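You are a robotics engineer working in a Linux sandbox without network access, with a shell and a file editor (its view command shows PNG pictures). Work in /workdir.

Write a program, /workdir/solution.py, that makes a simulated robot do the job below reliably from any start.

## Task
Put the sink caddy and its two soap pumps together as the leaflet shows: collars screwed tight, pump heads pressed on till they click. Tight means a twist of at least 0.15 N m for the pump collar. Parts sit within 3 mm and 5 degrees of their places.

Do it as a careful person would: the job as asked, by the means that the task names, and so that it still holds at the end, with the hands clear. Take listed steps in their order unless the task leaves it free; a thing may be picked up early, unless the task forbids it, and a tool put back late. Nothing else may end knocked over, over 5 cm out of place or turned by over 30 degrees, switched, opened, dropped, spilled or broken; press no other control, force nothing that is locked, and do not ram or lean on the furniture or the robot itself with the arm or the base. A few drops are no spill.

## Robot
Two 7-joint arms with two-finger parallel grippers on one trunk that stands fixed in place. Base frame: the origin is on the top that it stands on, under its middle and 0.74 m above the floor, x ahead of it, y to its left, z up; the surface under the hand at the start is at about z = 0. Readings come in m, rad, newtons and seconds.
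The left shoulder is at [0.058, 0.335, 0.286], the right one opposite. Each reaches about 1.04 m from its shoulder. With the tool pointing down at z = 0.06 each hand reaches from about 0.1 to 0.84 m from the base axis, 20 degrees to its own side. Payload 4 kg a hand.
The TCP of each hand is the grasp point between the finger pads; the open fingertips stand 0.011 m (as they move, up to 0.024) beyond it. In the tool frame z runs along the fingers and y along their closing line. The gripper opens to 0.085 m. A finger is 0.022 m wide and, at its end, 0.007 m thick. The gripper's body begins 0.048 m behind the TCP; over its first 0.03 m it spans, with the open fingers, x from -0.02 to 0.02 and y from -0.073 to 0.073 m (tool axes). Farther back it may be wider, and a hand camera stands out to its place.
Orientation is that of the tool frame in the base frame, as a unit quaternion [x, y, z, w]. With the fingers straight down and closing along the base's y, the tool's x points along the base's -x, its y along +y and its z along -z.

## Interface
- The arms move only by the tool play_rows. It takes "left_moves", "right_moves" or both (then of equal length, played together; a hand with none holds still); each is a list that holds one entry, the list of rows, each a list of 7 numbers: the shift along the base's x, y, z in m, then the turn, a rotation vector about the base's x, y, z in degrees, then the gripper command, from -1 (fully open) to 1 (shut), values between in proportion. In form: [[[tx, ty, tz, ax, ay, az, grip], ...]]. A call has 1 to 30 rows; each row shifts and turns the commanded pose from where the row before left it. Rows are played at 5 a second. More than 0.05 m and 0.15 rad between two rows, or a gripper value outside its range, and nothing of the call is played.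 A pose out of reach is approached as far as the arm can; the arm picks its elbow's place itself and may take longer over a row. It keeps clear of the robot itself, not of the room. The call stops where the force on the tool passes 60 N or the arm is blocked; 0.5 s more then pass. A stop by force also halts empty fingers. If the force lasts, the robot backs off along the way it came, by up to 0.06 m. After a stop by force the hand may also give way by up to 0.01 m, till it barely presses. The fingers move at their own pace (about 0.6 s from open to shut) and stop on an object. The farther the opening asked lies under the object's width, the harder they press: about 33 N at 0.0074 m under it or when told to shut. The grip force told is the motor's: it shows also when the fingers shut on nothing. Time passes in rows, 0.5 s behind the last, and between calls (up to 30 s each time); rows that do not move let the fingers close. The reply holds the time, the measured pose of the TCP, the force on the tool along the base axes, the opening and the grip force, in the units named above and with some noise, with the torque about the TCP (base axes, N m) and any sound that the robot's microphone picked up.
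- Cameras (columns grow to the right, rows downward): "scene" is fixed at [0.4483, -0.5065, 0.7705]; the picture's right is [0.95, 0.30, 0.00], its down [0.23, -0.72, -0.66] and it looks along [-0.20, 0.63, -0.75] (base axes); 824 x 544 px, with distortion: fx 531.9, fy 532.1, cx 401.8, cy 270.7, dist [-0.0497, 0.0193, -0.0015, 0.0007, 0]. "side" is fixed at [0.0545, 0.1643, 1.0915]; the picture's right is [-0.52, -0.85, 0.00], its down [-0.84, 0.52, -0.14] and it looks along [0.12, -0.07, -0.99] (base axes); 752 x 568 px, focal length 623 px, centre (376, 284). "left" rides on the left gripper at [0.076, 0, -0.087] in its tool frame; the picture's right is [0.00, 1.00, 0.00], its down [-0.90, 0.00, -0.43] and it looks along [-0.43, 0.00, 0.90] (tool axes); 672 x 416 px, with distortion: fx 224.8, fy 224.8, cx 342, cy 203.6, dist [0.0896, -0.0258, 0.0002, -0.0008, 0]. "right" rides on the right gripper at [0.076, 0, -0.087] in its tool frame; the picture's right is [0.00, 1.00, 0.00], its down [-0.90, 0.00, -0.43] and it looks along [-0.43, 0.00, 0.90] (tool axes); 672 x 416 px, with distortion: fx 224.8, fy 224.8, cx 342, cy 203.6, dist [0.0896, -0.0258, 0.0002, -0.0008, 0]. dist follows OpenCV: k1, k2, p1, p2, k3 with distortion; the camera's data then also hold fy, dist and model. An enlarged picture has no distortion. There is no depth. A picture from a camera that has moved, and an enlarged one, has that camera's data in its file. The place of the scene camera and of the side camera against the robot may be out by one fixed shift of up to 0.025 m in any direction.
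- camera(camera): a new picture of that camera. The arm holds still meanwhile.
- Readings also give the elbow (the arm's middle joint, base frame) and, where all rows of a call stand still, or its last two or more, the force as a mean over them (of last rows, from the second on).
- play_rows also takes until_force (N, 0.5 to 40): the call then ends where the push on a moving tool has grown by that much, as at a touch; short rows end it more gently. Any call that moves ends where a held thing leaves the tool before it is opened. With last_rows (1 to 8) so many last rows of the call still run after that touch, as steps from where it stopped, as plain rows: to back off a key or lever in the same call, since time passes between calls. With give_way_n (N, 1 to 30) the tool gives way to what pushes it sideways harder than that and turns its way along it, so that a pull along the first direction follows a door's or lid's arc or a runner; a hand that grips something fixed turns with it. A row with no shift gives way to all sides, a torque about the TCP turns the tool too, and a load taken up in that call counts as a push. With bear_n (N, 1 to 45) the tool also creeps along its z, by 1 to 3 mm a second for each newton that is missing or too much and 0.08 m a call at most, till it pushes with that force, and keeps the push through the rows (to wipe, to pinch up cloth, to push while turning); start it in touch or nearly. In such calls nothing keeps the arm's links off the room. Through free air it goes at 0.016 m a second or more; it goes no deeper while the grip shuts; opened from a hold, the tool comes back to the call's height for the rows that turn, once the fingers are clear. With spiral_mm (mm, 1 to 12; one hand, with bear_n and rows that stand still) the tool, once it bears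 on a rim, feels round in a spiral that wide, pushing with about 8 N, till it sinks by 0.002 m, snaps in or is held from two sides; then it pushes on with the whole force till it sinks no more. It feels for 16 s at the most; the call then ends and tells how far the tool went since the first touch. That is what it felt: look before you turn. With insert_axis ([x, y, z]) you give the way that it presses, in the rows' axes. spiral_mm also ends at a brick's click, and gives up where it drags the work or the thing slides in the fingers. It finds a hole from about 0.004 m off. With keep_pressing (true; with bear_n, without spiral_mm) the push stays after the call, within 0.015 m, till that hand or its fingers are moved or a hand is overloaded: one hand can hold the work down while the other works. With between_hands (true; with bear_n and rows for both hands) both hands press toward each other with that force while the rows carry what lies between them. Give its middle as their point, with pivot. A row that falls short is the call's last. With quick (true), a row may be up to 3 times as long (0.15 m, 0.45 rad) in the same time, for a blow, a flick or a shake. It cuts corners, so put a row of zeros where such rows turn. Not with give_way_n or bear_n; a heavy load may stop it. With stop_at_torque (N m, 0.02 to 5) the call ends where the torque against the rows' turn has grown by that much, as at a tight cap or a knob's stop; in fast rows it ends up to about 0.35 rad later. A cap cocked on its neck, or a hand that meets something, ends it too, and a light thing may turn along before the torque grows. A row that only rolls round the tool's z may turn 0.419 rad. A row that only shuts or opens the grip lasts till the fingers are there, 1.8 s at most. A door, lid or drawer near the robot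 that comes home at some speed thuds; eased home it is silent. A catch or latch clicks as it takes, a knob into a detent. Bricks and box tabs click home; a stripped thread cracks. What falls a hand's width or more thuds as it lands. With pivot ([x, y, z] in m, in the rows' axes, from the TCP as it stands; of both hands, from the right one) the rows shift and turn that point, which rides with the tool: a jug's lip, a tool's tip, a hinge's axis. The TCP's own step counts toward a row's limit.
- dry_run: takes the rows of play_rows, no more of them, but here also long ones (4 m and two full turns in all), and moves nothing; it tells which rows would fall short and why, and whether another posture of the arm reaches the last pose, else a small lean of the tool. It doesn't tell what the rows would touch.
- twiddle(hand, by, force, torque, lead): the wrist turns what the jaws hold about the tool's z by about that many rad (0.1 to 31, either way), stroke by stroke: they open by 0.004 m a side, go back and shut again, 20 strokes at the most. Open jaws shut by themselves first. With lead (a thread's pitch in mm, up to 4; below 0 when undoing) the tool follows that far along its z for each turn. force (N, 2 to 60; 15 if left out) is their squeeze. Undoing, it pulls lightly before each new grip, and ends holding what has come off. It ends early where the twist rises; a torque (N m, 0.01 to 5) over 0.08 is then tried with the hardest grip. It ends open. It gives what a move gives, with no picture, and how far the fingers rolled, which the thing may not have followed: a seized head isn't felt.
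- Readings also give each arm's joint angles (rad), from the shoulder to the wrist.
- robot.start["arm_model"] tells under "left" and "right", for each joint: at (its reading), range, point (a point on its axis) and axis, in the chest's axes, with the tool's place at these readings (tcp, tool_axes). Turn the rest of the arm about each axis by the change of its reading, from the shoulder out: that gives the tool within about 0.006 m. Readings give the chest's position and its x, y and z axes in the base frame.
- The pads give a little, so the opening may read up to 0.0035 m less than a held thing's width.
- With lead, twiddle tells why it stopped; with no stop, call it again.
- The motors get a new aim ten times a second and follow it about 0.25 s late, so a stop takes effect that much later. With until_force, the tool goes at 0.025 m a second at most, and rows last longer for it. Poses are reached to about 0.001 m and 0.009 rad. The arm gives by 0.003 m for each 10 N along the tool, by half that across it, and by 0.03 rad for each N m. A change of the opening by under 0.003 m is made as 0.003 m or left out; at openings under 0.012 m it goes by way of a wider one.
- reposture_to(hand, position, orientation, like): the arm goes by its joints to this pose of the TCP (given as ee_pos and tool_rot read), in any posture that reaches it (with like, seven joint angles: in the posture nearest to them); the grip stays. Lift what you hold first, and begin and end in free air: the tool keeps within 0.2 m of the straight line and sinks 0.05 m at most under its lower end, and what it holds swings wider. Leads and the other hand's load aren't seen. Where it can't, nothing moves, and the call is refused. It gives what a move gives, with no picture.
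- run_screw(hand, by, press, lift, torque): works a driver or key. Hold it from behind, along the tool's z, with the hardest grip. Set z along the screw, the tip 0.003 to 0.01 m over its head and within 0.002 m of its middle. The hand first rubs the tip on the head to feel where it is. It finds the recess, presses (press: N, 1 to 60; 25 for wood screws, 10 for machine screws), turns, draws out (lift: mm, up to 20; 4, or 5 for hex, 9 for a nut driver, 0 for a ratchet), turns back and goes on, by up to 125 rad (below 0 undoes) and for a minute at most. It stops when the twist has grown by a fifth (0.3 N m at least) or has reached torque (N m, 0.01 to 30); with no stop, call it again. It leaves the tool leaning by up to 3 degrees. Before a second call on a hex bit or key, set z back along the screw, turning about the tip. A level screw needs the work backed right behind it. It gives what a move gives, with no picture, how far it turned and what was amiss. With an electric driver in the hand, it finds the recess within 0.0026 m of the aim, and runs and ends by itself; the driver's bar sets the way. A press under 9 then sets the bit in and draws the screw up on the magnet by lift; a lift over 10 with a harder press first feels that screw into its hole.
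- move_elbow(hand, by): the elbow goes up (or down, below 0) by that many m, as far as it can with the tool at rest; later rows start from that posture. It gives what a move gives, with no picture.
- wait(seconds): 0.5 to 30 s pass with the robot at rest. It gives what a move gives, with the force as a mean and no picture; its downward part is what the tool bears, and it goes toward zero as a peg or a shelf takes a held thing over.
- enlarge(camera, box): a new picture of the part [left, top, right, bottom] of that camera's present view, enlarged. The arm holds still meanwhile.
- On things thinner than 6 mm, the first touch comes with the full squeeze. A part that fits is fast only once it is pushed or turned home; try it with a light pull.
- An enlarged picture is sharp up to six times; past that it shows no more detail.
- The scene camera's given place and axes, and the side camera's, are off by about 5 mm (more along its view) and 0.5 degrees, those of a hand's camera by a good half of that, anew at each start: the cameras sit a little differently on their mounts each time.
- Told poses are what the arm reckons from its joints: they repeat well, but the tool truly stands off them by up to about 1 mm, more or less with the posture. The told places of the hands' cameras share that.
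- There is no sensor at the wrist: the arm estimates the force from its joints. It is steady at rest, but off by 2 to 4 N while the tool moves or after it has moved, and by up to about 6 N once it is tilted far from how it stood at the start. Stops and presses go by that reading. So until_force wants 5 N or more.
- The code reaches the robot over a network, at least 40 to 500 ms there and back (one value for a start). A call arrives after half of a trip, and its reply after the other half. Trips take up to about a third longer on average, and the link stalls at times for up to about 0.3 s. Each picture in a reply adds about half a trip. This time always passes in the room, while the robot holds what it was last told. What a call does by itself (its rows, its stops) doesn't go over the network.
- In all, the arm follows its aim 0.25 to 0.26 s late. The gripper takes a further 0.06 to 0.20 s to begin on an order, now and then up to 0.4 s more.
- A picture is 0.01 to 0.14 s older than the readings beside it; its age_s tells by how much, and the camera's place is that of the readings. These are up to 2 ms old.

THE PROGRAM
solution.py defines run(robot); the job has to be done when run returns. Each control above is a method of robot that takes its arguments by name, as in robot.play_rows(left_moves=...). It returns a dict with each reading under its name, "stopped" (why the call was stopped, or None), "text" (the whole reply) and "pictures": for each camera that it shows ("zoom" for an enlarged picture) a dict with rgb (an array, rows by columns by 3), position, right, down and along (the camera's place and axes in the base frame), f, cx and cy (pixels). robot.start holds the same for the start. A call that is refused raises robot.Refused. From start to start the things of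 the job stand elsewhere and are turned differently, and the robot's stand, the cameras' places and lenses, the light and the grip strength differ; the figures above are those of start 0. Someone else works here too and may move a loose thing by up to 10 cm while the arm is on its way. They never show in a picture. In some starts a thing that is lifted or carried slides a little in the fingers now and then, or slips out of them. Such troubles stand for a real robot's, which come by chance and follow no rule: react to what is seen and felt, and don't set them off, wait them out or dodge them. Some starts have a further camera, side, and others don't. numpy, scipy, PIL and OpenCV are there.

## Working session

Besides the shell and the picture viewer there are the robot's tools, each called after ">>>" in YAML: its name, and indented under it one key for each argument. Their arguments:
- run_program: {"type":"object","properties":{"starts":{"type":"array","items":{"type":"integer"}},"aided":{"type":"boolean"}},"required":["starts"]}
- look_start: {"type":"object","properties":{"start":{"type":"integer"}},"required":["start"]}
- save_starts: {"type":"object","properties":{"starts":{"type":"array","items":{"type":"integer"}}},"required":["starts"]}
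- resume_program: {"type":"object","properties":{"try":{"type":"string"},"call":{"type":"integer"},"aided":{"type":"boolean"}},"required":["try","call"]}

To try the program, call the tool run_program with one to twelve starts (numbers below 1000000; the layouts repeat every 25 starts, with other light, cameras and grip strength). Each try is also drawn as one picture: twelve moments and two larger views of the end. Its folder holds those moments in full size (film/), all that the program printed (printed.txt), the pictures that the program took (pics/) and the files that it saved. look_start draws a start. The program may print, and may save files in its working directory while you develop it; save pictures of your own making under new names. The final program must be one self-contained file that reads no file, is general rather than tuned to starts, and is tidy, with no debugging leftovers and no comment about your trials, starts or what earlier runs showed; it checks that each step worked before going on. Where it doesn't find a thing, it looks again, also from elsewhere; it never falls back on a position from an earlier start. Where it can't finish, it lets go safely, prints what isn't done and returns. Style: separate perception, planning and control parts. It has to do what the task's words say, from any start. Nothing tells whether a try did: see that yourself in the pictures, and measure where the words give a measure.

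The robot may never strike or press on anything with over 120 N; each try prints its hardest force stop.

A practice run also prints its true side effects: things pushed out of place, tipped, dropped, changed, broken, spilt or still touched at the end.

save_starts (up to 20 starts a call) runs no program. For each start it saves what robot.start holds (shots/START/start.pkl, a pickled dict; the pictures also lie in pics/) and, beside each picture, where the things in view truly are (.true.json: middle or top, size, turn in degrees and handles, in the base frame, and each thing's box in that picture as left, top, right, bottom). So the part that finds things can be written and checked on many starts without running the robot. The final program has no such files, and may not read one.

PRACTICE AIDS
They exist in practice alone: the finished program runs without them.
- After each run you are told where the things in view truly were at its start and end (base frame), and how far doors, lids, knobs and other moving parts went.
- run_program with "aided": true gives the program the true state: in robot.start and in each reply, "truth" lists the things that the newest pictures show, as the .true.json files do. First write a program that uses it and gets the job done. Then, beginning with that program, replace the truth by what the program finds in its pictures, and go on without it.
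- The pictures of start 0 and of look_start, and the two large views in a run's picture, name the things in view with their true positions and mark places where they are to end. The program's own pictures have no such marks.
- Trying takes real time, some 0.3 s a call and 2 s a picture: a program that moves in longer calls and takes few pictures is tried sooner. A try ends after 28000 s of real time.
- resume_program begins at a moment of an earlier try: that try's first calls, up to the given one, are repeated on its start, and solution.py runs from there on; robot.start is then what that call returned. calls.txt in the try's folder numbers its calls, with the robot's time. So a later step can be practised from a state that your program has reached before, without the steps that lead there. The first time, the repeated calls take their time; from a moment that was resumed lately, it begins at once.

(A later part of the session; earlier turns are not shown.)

```bash
cd /workdir; ls; wc -l src/*.py dev/*.py
```

```text
camlib.py
dev
devlib.py
devlib2.py
e1.py
e2.py
e3.py
e4.py
e5.py
e6.py
e7.py
kin.py
lay.py
lg.sh
lq.sh
mk.sh
mont.py
pics
runs
shots
solution.py
src
start0
tmp
    13 src/00_head.py
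   157 src/10_geometry.py
   263 src/20_shapes.py
   108 src/30_world.py
   241 src/40_pictures.py
   279 src/45_matching.py
   167 src/47_search.py
   215 src/50_eyes.py
   463 src/60_planning.py
   176 src/62_leaflet.py
    63 src/65_views.py
   156 src/70_control.py
   287 src/73_handling.py
   260 src/75_job.py
    14 dev/chroma.py
   135 dev/collect.py
    45 dev/drop.py
     4 dev/ed.py
    10 dev/index.py
   130 dev/job1.py
     8 dev/log.py
    10 dev/m1.py
    37 dev/m2.py
    41 dev/mkrooms.py
    16 dev/offline.py
    17 dev/rec.py
    26 dev/rw.py
    83 dev/sim.py
    25 dev/sim_map.py
    32 dev/sim_rest.py
    30 dev/sim_why.py
    18 dev/t_acc.py
    13 dev/t_acc2.py
     8 dev/t_b.py
    23 dev/t_bar.py
    17 dev/t_bear.py
    19 dev/t_col.py
    22 dev/t_col2.py
    20 dev/t_conf.py
     7 dev/t_conf2.py
    20 dev/t_cup.py
    15 dev/t_dbg.py
    17 dev/t_dbg2.py
     8 dev/t_dbg3.py
    69 dev/t_dims.py
    17 dev/t_drop.py
    21 dev/t_f1.py
    16 dev/t_f2.py
    19 dev/t_f3.py
    29 dev/t_f4.py
    14 dev/t_f5.py
    19 dev/t_f6.py
    22 dev/t_f7.py
    27 dev/t_find.py
     6 dev/t_find2.py
    12 dev/t_find3.py
    12 dev/t_grip.py
     5 dev/t_held.py
    17 dev/t_lean.py
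    21 dev/t_lean2.py
    29 dev/t_lean3.py
    17 dev/t_mask.py
    10 dev/t_outline.py
    19 dev/t_over.py
    16 dev/t_ovl.py
    21 dev/t_pads.py
    23 dev/t_riv.py
    15 dev/t_room.py
    13 dev/t_scan.py
    13 dev/t_seed.py
    25 dev/t_site.py
    11 dev/t_st.py
    14 dev/t_stuck.py
    22 dev/t_ver.py
     9 dev/t_wide.py
    39 dev/tr.py
   126 dev/trace.py
    16 dev/truth.py
    10 dev/v.py
    48 dev/vis.py
    25 dev/wides.py
    15 dev/x1.py
     9 dev/x_rep.py
  4589 total
```

```bash
cd /workdir; cat src/00_head.py src/10_geometry.py src/20_shapes.py src/30_world.py
```

```text
import contextlib
import copy
import functools
import itertools
import math

import cv2
import numpy as np
from scipy import ndimage, spatial
from scipy.sparse import csgraph
from scipy.spatial.transform import Rotation


# ======================================================================================
# Geometry
# ======================================================================================

UP = np.array([0.0, 0.0, 1.0])
FINGERS_DOWN = np.diag([-1.0, 1.0, -1.0])


def turn(axis, angle):
    """Rotation matrices about one axis by one angle or by an array of angles."""
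    return Rotation.from_rotvec(np.multiply.outer(angle, np.asarray(axis, float))).as_matrix()


def heading(angle):
    return np.array([math.cos(angle), math.sin(angle), 0.0])


def wrap(angle, period=2 * math.pi):
    return (angle + period / 2) % period - period / 2


def unit(v):
    return v / np.maximum(np.linalg.norm(v, axis=-1, keepdims=True), 1e-12)


class Pose:
    """A rigid transform: rotation matrix R and position p."""

    def __init__(self, p=(0.0, 0.0, 0.0), R=None):
        self.p = np.array(p, float)
        self.R = np.eye(3) if R is None else np.array(R, float)

    def __matmul__(self, other):
        return Pose(self.p + self.R @ other.p, self.R @ other.R)

    def inverse(self):
        return Pose(-self.R.T @ self.p, self.R.T)

    def apply(self, points):
        return np.asarray(points, float) @ self.R.T + self.p

    def shifted(self, shift):
        return Pose(self.p + shift, self.R)

    def raised(self, height):
        return self.shifted(UP * height)

    def spun(self, angle):
        """Turned about its own z axis."""
        return Pose(self.p, self.R @ turn(UP, angle))

    def step_to(self, other):
        """The shift and the rotation vector that lead to the other pose."""
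        return other.p - self.p, Rotation.from_matrix(other.R @ self.R.T).as_rotvec()

    @property
    def yaw(self):
        return math.atan2(self.R[1, 0] - self.R[0, 1], self.R[0, 0] + self.R[1, 1])

    @property
    def lean(self):
        return math.acos(np.clip(self.R[2, 2], -1, 1))


def upright(p, yaw=0.0):
    return Pose(p, turn(UP, yaw))


def tool_axes(camera_side, pitch=0.0):
    """Fingers down with the camera toward `camera_side`; a pitch over 0 leans the wrist that way."""
    return turn(UP, camera_side + math.pi) @ FINGERS_DOWN @ turn([0, 1, 0], -pitch)


# ======================================================================================
# Arm kinematics
# ======================================================================================

class Kinematics:
    """One arm, built from the robot's own description; works on batches of poses."""

    STRAIGHTEST_ELBOW = 0.3

    def __init__(self, start, side):
        model = start["arm_model"][side]
        chest = Pose(start["chest position"], np.array(start["chest axes"]).T)
        self.at = np.array(model["at"])
        self.limits = np.array(model["range"])
        self.points = chest.apply(model["point"])
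        self.axes = unit(np.array(model["axis"]) @ chest.R.T)
        self.tcp = Pose(start[side + "_ee_pos"], Rotation.from_quat(start[side + "_tool_rot"]).as_matrix())
        self.shoulder = np.array([*self.points[0, :2], self.points[1, 2]])
        self.upper = np.linalg.norm(self.points[3] - self.points[1])
        self.fore = np.linalg.norm(self.points[5] - self.points[3])
        self.hand = np.linalg.norm(self.tcp.p - self.points[5])
        self.rest = self.forward(np.array([[0, 0.5, 0, 1.3, 0, math.pi - 1.8, 0]]))

    def forward(self, q):
        """Tool positions, tool axes, joint points and joint axes for rows of joint angles."""
        R, p = np.tile(np.eye(3), (len(q), 1, 1)), np.zeros((len(q), 3))
        points, axes = [], []
        for j in range(7):
            points.append(p + R @ self.points[j])
            axes.append(R @ self.axes[j])
            R = R @ turn(self.axes[j], q[:, j] - self.at[j])
            p = points[-1] - R @ self.points[j]
        return p + R @ self.tcp.p, R @ self.tcp.R, np.stack(points, 1), np.stack(axes, 1)

    def _guess(self, p, R):
        """Joint angles of an arm without offsets whose elbow stands straight up."""
        _, rest_R, rest_points, rest_axes = (x[0] for x in self.rest)
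        reach = p - R[:, :, 2] * self.hand - self.shoulder
        span = np.clip(np.linalg.norm(reach, axis=1), self.upper - self.fore + 0.02, self.upper + self.fore - 0.004)
        q = np.zeros((len(p), 7))
        ahead = rest_points[5] - self.shoulder
        azimuth = np.arctan2(reach[:, 1], reach[:, 0]) - math.atan2(ahead[1], ahead[0])
        q[:, 0] = wrap(azimuth * rest_axes[0, 2])
        q[:, 3] = np.arccos((span ** 2 - self.upper ** 2 - self.fore ** 2) / (2 * self.upper * self.fore))
        q[:, 1] = (np.arctan2(np.hypot(reach[:, 0], reach[:, 1]), reach[:, 2])
                   - np.arctan2(self.fore * np.sin(q[:, 3]), self.upper + self.fore * np.cos(q[:, 3])))
        _, straight, _, axes = self.forward(q)
        frame = np.stack([np.cross(axes[:, 5], axes[:, 4]), axes[:, 5], axes[:, 4]], 2)
        M = frame.transpose(0, 2, 1) @ R @ straight.transpose(0, 2, 1) @ frame
        q[:, 4] = np.arctan2(M[:, 1, 2], M[:, 0, 2])
        q[:, 5] = np.arccos(np.clip(M[:, 2, 2], -1, 1))
        q[:, 6] = np.arctan2(M[:, 2, 1], -M[:, 2, 0]) * np.sign(np.sum(axes[:, 4] * axes[:, 6], 1))
        return q

    def _approach(self, q, p, R, free):
        """Moves the free joints by the least step toward these tool poses; gives the error before it."""
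        at, axes_now, points, axes = self.forward(q)
        error = np.c_[p - at, Rotation.from_matrix(R @ axes_now.transpose(0, 2, 1)).as_rotvec()]
        J = np.concatenate([np.cross(axes, at[:, None] - points), axes], 2)[:, free]
        step = np.linalg.solve(J @ J.transpose(0, 2, 1) + 1e-5 * np.eye(len(free)), J @ error[..., None])
        q[:, free] += np.clip(step[..., 0], -0.3, 0.3)
        return np.linalg.norm(error, axis=1)

    def inverse(self, p, R):
        """Elbow-up joint angles for tool poses, and their room to the joint limits (under 0: no reach)."""
        q = self._guess(p, R)
        for _ in range(5):
            error = self._approach(q, p, R, [0, 1, 3, 4, 5, 6])
        q = wrap(q)
        room = np.minimum(q - self.limits[:, 0], self.limits[:, 1] - q)
        room[:, 3] = np.minimum(room[:, 3], q[:, 3] - self.STRAIGHTEST_ELBOW)
        return q, np.where(error < 0.002, room.min(1), -1.0)

    def drift(self, path):
        """How far the joints would stray from a path of joint angles if only the tool were led along it."""
        q, strayed = path[:1].copy(), 0.0
        for wanted, p, R in zip(path, *self.forward(path)[:2]):
            self._approach(q, p[None], R[None], list(range(7)))
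            strayed = np.abs(q[0] - wanted).max()
        return strayed

    def solve(self, pose):
        q, room = self.inverse(pose.p[None], pose.R[None])
        return q[0], room[0]


# ======================================================================================
# Shapes of the parts and of the robot
# ======================================================================================

BALL = unit(np.array([step for step in itertools.product((-1, 0, 1), repeat=3) if any(step)], float))
FOOT, SIDE, TOP = (0, 0, -1), (1, 0, 0), (0, 0, 1)


def outside(*excess):
    """Signed distance to a convex solid, from the distances past each of its bounds."""
    return np.sqrt(sum(np.maximum(e, 0) ** 2 for e in excess)) + np.minimum(functools.reduce(np.maximum, excess), 0)


def stations(length, spacing):
    """Evenly spread shares of a line of this length."""
    count = max(2, round(length / spacing))
    return (np.arange(count) + 0.5) / count


class Drum:
    """A round section about the z axis, whose radius goes from `radius` at its foot to `top`."""

    def __init__(self, low, high, radius, top=None):
        self.low, self.high, self.radius, self.top = low, high, radius, top or radius
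        self.taper = (self.radius - self.top) / (high - low)

    def distance(self, p):
        radius = self.radius - self.taper * np.clip(p[..., 2] - self.low, 0, self.high - self.low)
        return outside((np.hypot(p[..., 0], p[..., 1]) - radius) / math.hypot(1, self.taper),
                       np.abs(p[..., 2] - (self.low + self.high) / 2) - (self.high - self.low) / 2)

    def ring(self, angles, share):
        radius = self.radius + share * (self.top - self.radius)
        return np.stack(np.broadcast_arrays(radius * np.cos(angles), radius * np.sin(angles),
                                            self.low + share * (self.high - self.low)), -1)

    def corners(self, count=8):
        shares = np.linspace(0, 1, 2 + int((self.high - self.low) / 0.025))
        return self.ring(np.arange(count)[:, None] * 2 * math.pi / count, shares).reshape(-1, 3)

    def hull(self):
        return self.corners(24)

    def lines(self, eye, spacing, hollow=False):
        """Points, directions and crispness along the lines that the solid can show to an eye."""
        for share, radius in ((0, self.radius), (1, self.top)):
            angles = 2 * math.pi * stations(2 * math.pi * radius, min(spacing, radius / 2))
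            mouth = hollow and share == (2 * eye[2] > self.low + self.high)
            yield self.ring(angles, share), np.c_[-np.sin(angles), np.cos(angles), 0 * angles], 1 + mouth
        grazing = (self.radius - self.taper * (eye[2] - self.low)) / max(math.hypot(*eye[:2]), 1e-9)
        if abs(grazing) < 0.98 and not hollow:
            for side in (-1, 1):
                angle = math.atan2(eye[1], eye[0]) + side * math.acos(grazing)
                yield (self.ring(angle, stations(self.high - self.low, spacing)),
                       unit(self.ring(angle, 1) - self.ring(angle, 0)), 1)


class Block:
    """A box between two opposite corners, with its edges rounded by `rounding`."""

    def __init__(self, low, high, rounding=0.0):
        self.low, self.high, self.rounding = np.array(low, float), np.array(high, float), rounding
        self.middle, self.half = (self.low + self.high) / 2, (self.high - self.low) / 2 - rounding

    def distance(self, p):
        return outside(*(np.abs(p[..., k] - self.middle[k]) - self.half[k] for k in range(3))) - self.rounding

    def hull(self):
        return (self.middle + self.half * np.sign(BALL[np.all(BALL != 0, 1), None]) + self.rounding * BALL).reshape(-1, 3)

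    def corners(self):
        steps = [np.linspace(a, b, 2 + int((b - a) / 0.03)) for a, b in zip(self.low, self.high)]
        grid = np.stack(np.meshgrid(*steps), -1).reshape(-1, 3)
        return grid[((grid == self.low) | (grid == self.high)).sum(1) >= 2]

    def lines(self, eye, spacing, hollow=False):
        for axis, along in enumerate(np.eye(3)):
            for signs in ((1, 1), (1, -1), (-1, 1), (-1, -1)):
                corner = np.insert(np.array(signs, float), axis, 0)
                core = self.middle + corner * self.half
                toward = (eye - core) * np.abs(corner)
                normal = unit(np.cross(along, toward))
                normal = normal * np.sign(normal @ corner) + toward * self.rounding / (toward @ toward)
                grazed = np.all(normal * corner >= 0)
                shares = 2 * stations(2 * self.half[axis], spacing) - 1
                points = core + self.rounding * unit(normal if grazed else corner) + np.outer(shares, along * self.half)
                yield points, along, 1 + (hollow and corner[2] > 0) if grazed or not self.rounding else 0


class Placed:
    """A solid moved to a pose."""

    def __init__(self, solid, pose):
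        self.solid, self.pose = solid, pose

    def distance(self, p):
        return self.solid.distance((p - self.pose.p) @ self.pose.R)

    def hull(self):
        return self.pose.apply(self.solid.hull())

    def corners(self):
        return self.pose.apply(self.solid.corners())

    def lines(self, eye, spacing, hollow=False):
        for points, along, crispness in self.solid.lines(self.pose.inverse().apply(eye), spacing, hollow):
            yield self.pose.apply(points), along @ self.pose.R.T, crispness


def turned(*profile):
    """The drums of a turned form, from (height, radius) pairs in millimetres."""
    return [Drum(a[0] / 1000, b[0] / 1000, a[1] / 1000, b[1] / 1000) for a, b in zip(profile, profile[1:]) if b[0] > a[0]]


class Shape:
    """A kind of part, standing on the origin of its own frame.

    `pieces` gives its solids by colour and `hollows` what is cut out of them. `repeats` is how often it
    looks the same in one turn about z (0: it is round). The fingers take it across `width`, reaching
    down to one of the heights in `holds`; to shift it they may also take it at one of its `waists`, each a
    height and a width. It can lie on the table with one of `undersides` pointing down.
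    """

    def __init__(self, name, pieces, hollows=(), repeats=0, width=None, holds=(), waists=(), undersides=(FOOT,)):
        self.name, self.hollows, self.repeats, self.width, self.holds = name, hollows, repeats, width, holds
        self.waists, self.undersides = waists, undersides
        self.solids = [solid for solids in pieces.values() for solid in solids]
        self.colours = [colour for colour, solids in pieces.items() for _ in solids]
        self.hulls = [solid.hull() for solid in self.solids]
        self.corners = np.unique(np.concatenate([solid.corners() for solid in self.solids]).round(5), axis=0)
        self.height = self.corners[:, 2].max()
        self.middle = UP * self.height / 2
        self.extent = np.linalg.norm(self.corners - self.middle, axis=1).max() + 0.002

    def distance(self, p):
        return functools.reduce(np.minimum, (solid.distance(p) for solid in self.solids))

    def contains(self, p, depth=0.0002):
        inside = self.distance(p) < -depth
        for hollow in self.hollows:
            inside[inside] = hollow.distance(p[inside] - UP * depth) > depth
        return inside

    def turns(self, count=36):
        """The turns about z that leave the part looking the same."""
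        return np.arange(self.repeats or count) * 2 * math.pi / (self.repeats or count)

    def rests(self):
        """The poses in which it rests on the table with its middle over the origin."""
        turns = [Rotation.align_vectors([-UP], [down])[0].as_matrix() for down in self.undersides]
        return [Pose([*-(R @ self.middle)[:2], -(np.concatenate(self.hulls) @ R[2]).min()], R) for R in turns]

    def flesh(self):
        """For each colour, a few points spread through the pieces of that colour that no other colour covers."""
        points = np.random.default_rng(0).uniform(self.corners.min(0), self.corners.max(0), (20000, 3))
        within = {colour: np.min([s.distance(points) for s, c in zip(self.solids, self.colours) if c == colour], 0)
                  for colour in self.colours}
        covered = np.sum([distance < 0.006 for distance in within.values()], 0) > 1
        flesh = {colour: points[(distance < -0.0015) & ~covered][:12] for colour, distance in within.items()}
        return {colour: points for colour, points in flesh.items() if len(points)}


class Group(Shape):
    """Several shapes that stand together, each at its pose."""

    def __init__(self, members, repeats):
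        self.members, pieces = members, {}
        for shape, pose in members:
            for colour, solid in zip(shape.colours, shape.solids):
                pieces.setdefault(colour, []).append(Placed(solid, pose))
        hollows = [Placed(hollow, pose) for shape, pose in members for hollow in shape.hollows]
        super().__init__(members[0][0].name, pieces, hollows, repeats=repeats)

    def contains(self, p, depth=0.0002):
        return np.any([shape.contains((p - pose.p) @ pose.R, depth) for shape, pose in self.members], 0)


def bottle(colour):
    body = Block((-0.0261, -0.0261, 0), (0.0261, 0.0261, 0.086), 0.0045)
    return Shape(colour + " bottle", {colour: [body, *turned((86, 12), (92, 12), (93, 13.1), (103, 13.1), (104, 12))]},
                 turned((70, 9.7), (104, 9.7)), repeats=4, width=0.052, holds=(0.060, 0.048),
                 waists=((0.018, 0.052), (0.04, 0.052)), undersides=(FOOT, SIDE))


POCKET = 0.076
CADDY = Shape("caddy", {"grey": [Block((-0.116, -0.04, 0), (0.116, 0.04, 0.036), 0.004)]},
              [Block((x - 0.027, -0.027, 0.008), (x + 0.027, 0.027, 0.036)) for x in (-POCKET, POCKET)]
              + turned((8, 27), (36, 27)), repeats=2, width=0.08, holds=(0.008,))
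AMBER_BOTTLE = bottle("amber")
GREEN_BOTTLE = bottle("green")
BARREL = Shape("barrel", {"white": turned((0, 2.55), (55, 2.55), (62, 8.7), (94.5, 8.7), (94.5, 12.5), (96.6, 12.5),
                                          (96.6, 8.65), (107.3, 8.65))},
               turned((64, 6.6), (107.3, 6.6)), width=0.0175, holds=(0.099,), waists=((0.075, 0.0175),),
               undersides=((1, 0, -0.105),))
SPRING = Shape("spring", {"steel": turned((0, 5.8), (25.5, 5.8))}, turned((0, 5), (25.5, 5)),
               width=0.012, holds=(0.014, 0.006), undersides=(FOOT, SIDE))
PLUNGER = Shape("plunger", {"white": turned((0, 6.2), (11.8, 6.2)), "black": turned((11.8, 4), (53.4, 4), (54.3, 3.1))},
                width=0.008, holds=(0.030, 0.039), waists=((0.004, 0.0124),), undersides=(FOOT, (1, 0, 0.05)))
COLLAR = Shape("collar", {"black": turned((0, 16.6), (16, 16.6), (16, 16.2), (26.3, 16.2), (30, 14))},
               turned((0, 14), (28, 14), (28, 4.65), (30, 4.65)), width=0.033, holds=(0.008,), undersides=(FOOT, SIDE, TOP))
HEAD = Shape("head", {"black": [*turned((0, 11), (11.5, 11), (15.6, 13), (22, 13), (23.7, 11.55)),
                                Block((0.008, -0.0039, 0.0154), (0.04, 0.0039, 0.0222), 0.0012)]},
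             turned((0, 5.6), (1.5, 4.2), (11, 4.2)), repeats=1, width=0.026, holds=(0.004,),
             undersides=(FOOT, TOP, (0.23, 0.97, -0.13), (0.23, -0.97, -0.13)))
CUP = Shape("cup", {"mirror": turned((0, 26), (47.6, 26))}, turned((2, 24.2), (47.6, 24.2)),
            width=0.052, holds=(0.035, 0.02), undersides=(FOOT, SIDE, TOP))
BRUSH = Shape("brush", {"wood": turned((0, 21.4), (28, 18.6), (28, 21), (37.2, 21), (43.8, 10.8), (56.2, 10.8),
                                       (63.3, 16.5), (72.5, 16.5), (80, 12))},
              width=0.0325, holds=(0.058,), waists=((0.031, 0.042),), undersides=(FOOT, (1, 0, 0.05)))
STAND = Shape("stand", {"wood": [Block((-0.09, -0.03, 0), (0.09, 0.03, 0.01)), Block((0, -0.022, 0), (0.088, 0.022, 0.076)),
                                 Block((-0.084, -0.022, 0), (-0.004, 0.022, 0.024))]}, repeats=1)
STAND_SEATS = [(BARREL, Pose((0.022, 0, 0.018))), (BARREL, Pose((0.0665, 0, 0.018))),
               (PLUNGER, Pose((-0.0245, 0, 0.014))), (PLUNGER, Pose((-0.0645, 0, 0.014)))]
FULL_STAND = Group([(STAND, Pose()), *STAND_SEATS], repeats=1)

WIDEST_OPENING = 0.085
FINGERTIP_BALLS = 10
PAD_EDGES = np.array([
    [(11, 49.0, -25.5), (11, 49.0, 4.5)], [(11, 44.0, -25.5), (11, 44.0, 4.5)], [(11, 42.5, -25.5), (11, 42.5, 4.5)],
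    [(-11, 42.5, -23.0), (-11, 42.5, 4.5)], [(-5, 42.5, 11.0), (5, 42.5, 11.0)], [(10, 42.5, -26.5), (-2, 42.5, -26.5)],
    [(11, 44.2, -26.5), (11, 48.6, -26.5)], [(11, 43.0, 7.45), (11, 48.0, 7.45)]]) / 1000


def fingertip(opening):
    """How far the fingertips stand beyond the TCP at this opening."""
    return 0.0244 - 0.057 * (1 - math.sqrt(1 - ((opening / 2 - 0.006) / 0.057) ** 2))


@functools.lru_cache(maxsize=32)
def hand_balls(opening):
    """Balls (x, y, z, radius, least gap) in the tool frame that cover the hand, the fingertips first."""
    tip, y = fingertip(opening), opening / 2
    elbow = (0.060 + 0.08 * opening, -0.063 - 0.34 * opening)
    ends, balls = [], [(0, 0, -0.069, 0.02, 0.003), (0, 0, -0.115, 0.04, 0.006), (0.08, 0, -0.099, 0.024, 0.006),
                       (0.05, 0, -0.11, 0.02, 0.006), (-0.046, 0, -0.105, 0.024, 0.004)]
    balls += [(0, 0, z, 0.045, 0.008) for z in (-0.15, -0.19, -0.23, -0.27)]
    for side in (-1, 1):
        ends += [(x, side * (y + 0.0035), tip - 0.0035, 0.0035, 0.0007) for x in (-0.0075, 0, 0.0075)]
        balls += [(0, side * 0.025, -0.08, 0.02, 0.003), (0.06, side * 0.025, -0.153, 0.026, 0.006)]
        for x in (-1, 1):
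            ends += [(x * 0.005, side * (y + 0.007), tip - 0.013, 0.007, 0.001)]
            balls += [(x * 0.005, side * (y + 0.007), tip - back, 0.007, 0.001) for back in (0.023, 0.033)]
            balls += [(x * 0.01, side * (y + 0.02), tip - 0.046, 0.012, 0.002),
                      (x * 0.008, side * (y / 2 + 0.01), -0.045, 0.012, 0.002),
                      (x * 0.008, side * (y + 0.02 + elbow[0]) / 2, (tip - 0.046 + elbow[1]) / 2, 0.012, 0.002),
                      (x * 0.008, side * (elbow[0] - 0.003), elbow[1], 0.012, 0.002)]
    return np.array(ends + balls)


def rod_distance(p, a, b):
    """Distance to the line from a to b."""
    a, along = np.asarray(a, float), np.subtract(b, a)
    share = np.clip((p - a) @ along / (along @ along), 0, 1)
    return np.linalg.norm(p - a - share[..., None] * along, axis=-1)


TRUNK = Shape("trunk", {"grey": [Drum(0, 0.085, 0.05), Block((-0.115, -0.03, 0.08), (0.07, 0.03, 0.13))]})
MAST = ((0, 0, 0.1), (-0.215, 0, 1.0), 0.018)
LINK_RADIUS = 0.047


# ======================================================================================
# What is known of the room
# ======================================================================================

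class Part:
    """One thing, on the table or in its `carrier`. While it is not `known`, `pose` is where it last was."""

    def __init__(self, shape, pose=None, carrier=None):
        self.shape, self.carrier = shape, carrier
        self.pose, self.known, self.leaning = pose or Pose(), pose is not None, False

    @property
    def middle(self):
        return self.pose.apply(self.shape.middle)

    @property
    def top(self):
        return self.pose.apply(UP * self.shape.height)

    @property
    def corners(self):
        return self.pose.apply(self.shape.corners)

    @property
    def carriers(self):
        """What it sits in, what that sits in, and so on down to the table."""
        return [self.carrier, *self.carrier.carriers] if self.carrier else []

    @property
    def exposed(self):
        """Its corners that stand out of its carriers."""
        corners = self.corners
        for carrier in self.carriers:
            corners = corners[carrier.distance(corners) > -0.001]
        return corners

    def distance(self, points):
        return self.shape.distance((points - self.pose.p) @ self.pose.R)


class World:
    """The parts, the robot's fixed body and a map of whatever else stands around."""

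    def __init__(self, shoulders, room, parts=()):
        self.shoulders, self.room, self.parts = shoulders, room, list(parts)

    def of_shape(self, shape):
        return [part for part in self.parts if part.shape is shape]

    @property
    def placed(self):
        return [part for part in self.parts if part.known]

    def family(self, part):
        """A part and all that it carries."""
        return [part, *(rider for rider in self.parts if part in rider.carriers)]

    def move(self, part, pose):
        """Notes that a part, with all that it carries, is at this pose."""
        change = pose @ part.pose.inverse()
        for member in self.family(part):
            member.pose, member.known = pose if member is part else change @ member.pose, True

    def settle(self, part, pose, carrier=None, leaning=False):
        """Notes that a part has come to rest: on the table, in a carrier, or `leaning` on something."""
        part.carrier, part.leaning = carrier, leaning
        self.move(part, pose)

    def lose(self, part):
        for member in self.family(part):
            member.known = False

    def detach(self, part):
        """Notes that a part has left its carrier for an unknown place."""
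        part.carrier = None
        self.lose(part)

    def with_riders(self, part):
        """The shape of a part together with all that it carries."""
        members = [(member.shape, part.pose.inverse() @ member.pose) for member in self.family(part)]
        return Group(members, repeats=1) if len(members) > 1 else part.shape

    def robot_distance(self, points):
        distances = [TRUNK.distance(points), rod_distance(points, *MAST[:2]) - MAST[2]]
        for shoulder in self.shoulders:
            distances.append(rod_distance(points, shoulder * [1, 1, 0], shoulder) - LINK_RADIUS)
            distances.append(np.linalg.norm(points - shoulder, axis=-1) - 0.075)
        return np.minimum.reduce(distances)

    def part_distance(self, points, ignore=(), within=0.1):
        """Distance to the nearest part; exact where it is under `within`."""
        nearest = np.full(points.shape[:-1], within)
        low = np.flatnonzero(points[..., 2] < 0.2 + within)
        flat, near_table = nearest.reshape(-1), points.reshape(-1, 3)[low]
        for part in self.placed:
            if part in ignore:
                continue
            offset = near_table - part.middle
            close = np.einsum("ij,ij->i", offset, offset) < (part.shape.extent + within) ** 2
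            flat[low[close]] = np.minimum(flat[low[close]], part.distance(near_table[close]))
        return nearest

    def distance(self, points, ignore=()):
        """Distance to the nearest obstacle other than the table, less a margin for what is known roughly."""
        return np.minimum.reduce([self.part_distance(points, ignore), self.robot_distance(points) - 0.006,
                                  self.room.distance(points) - 0.004])
```

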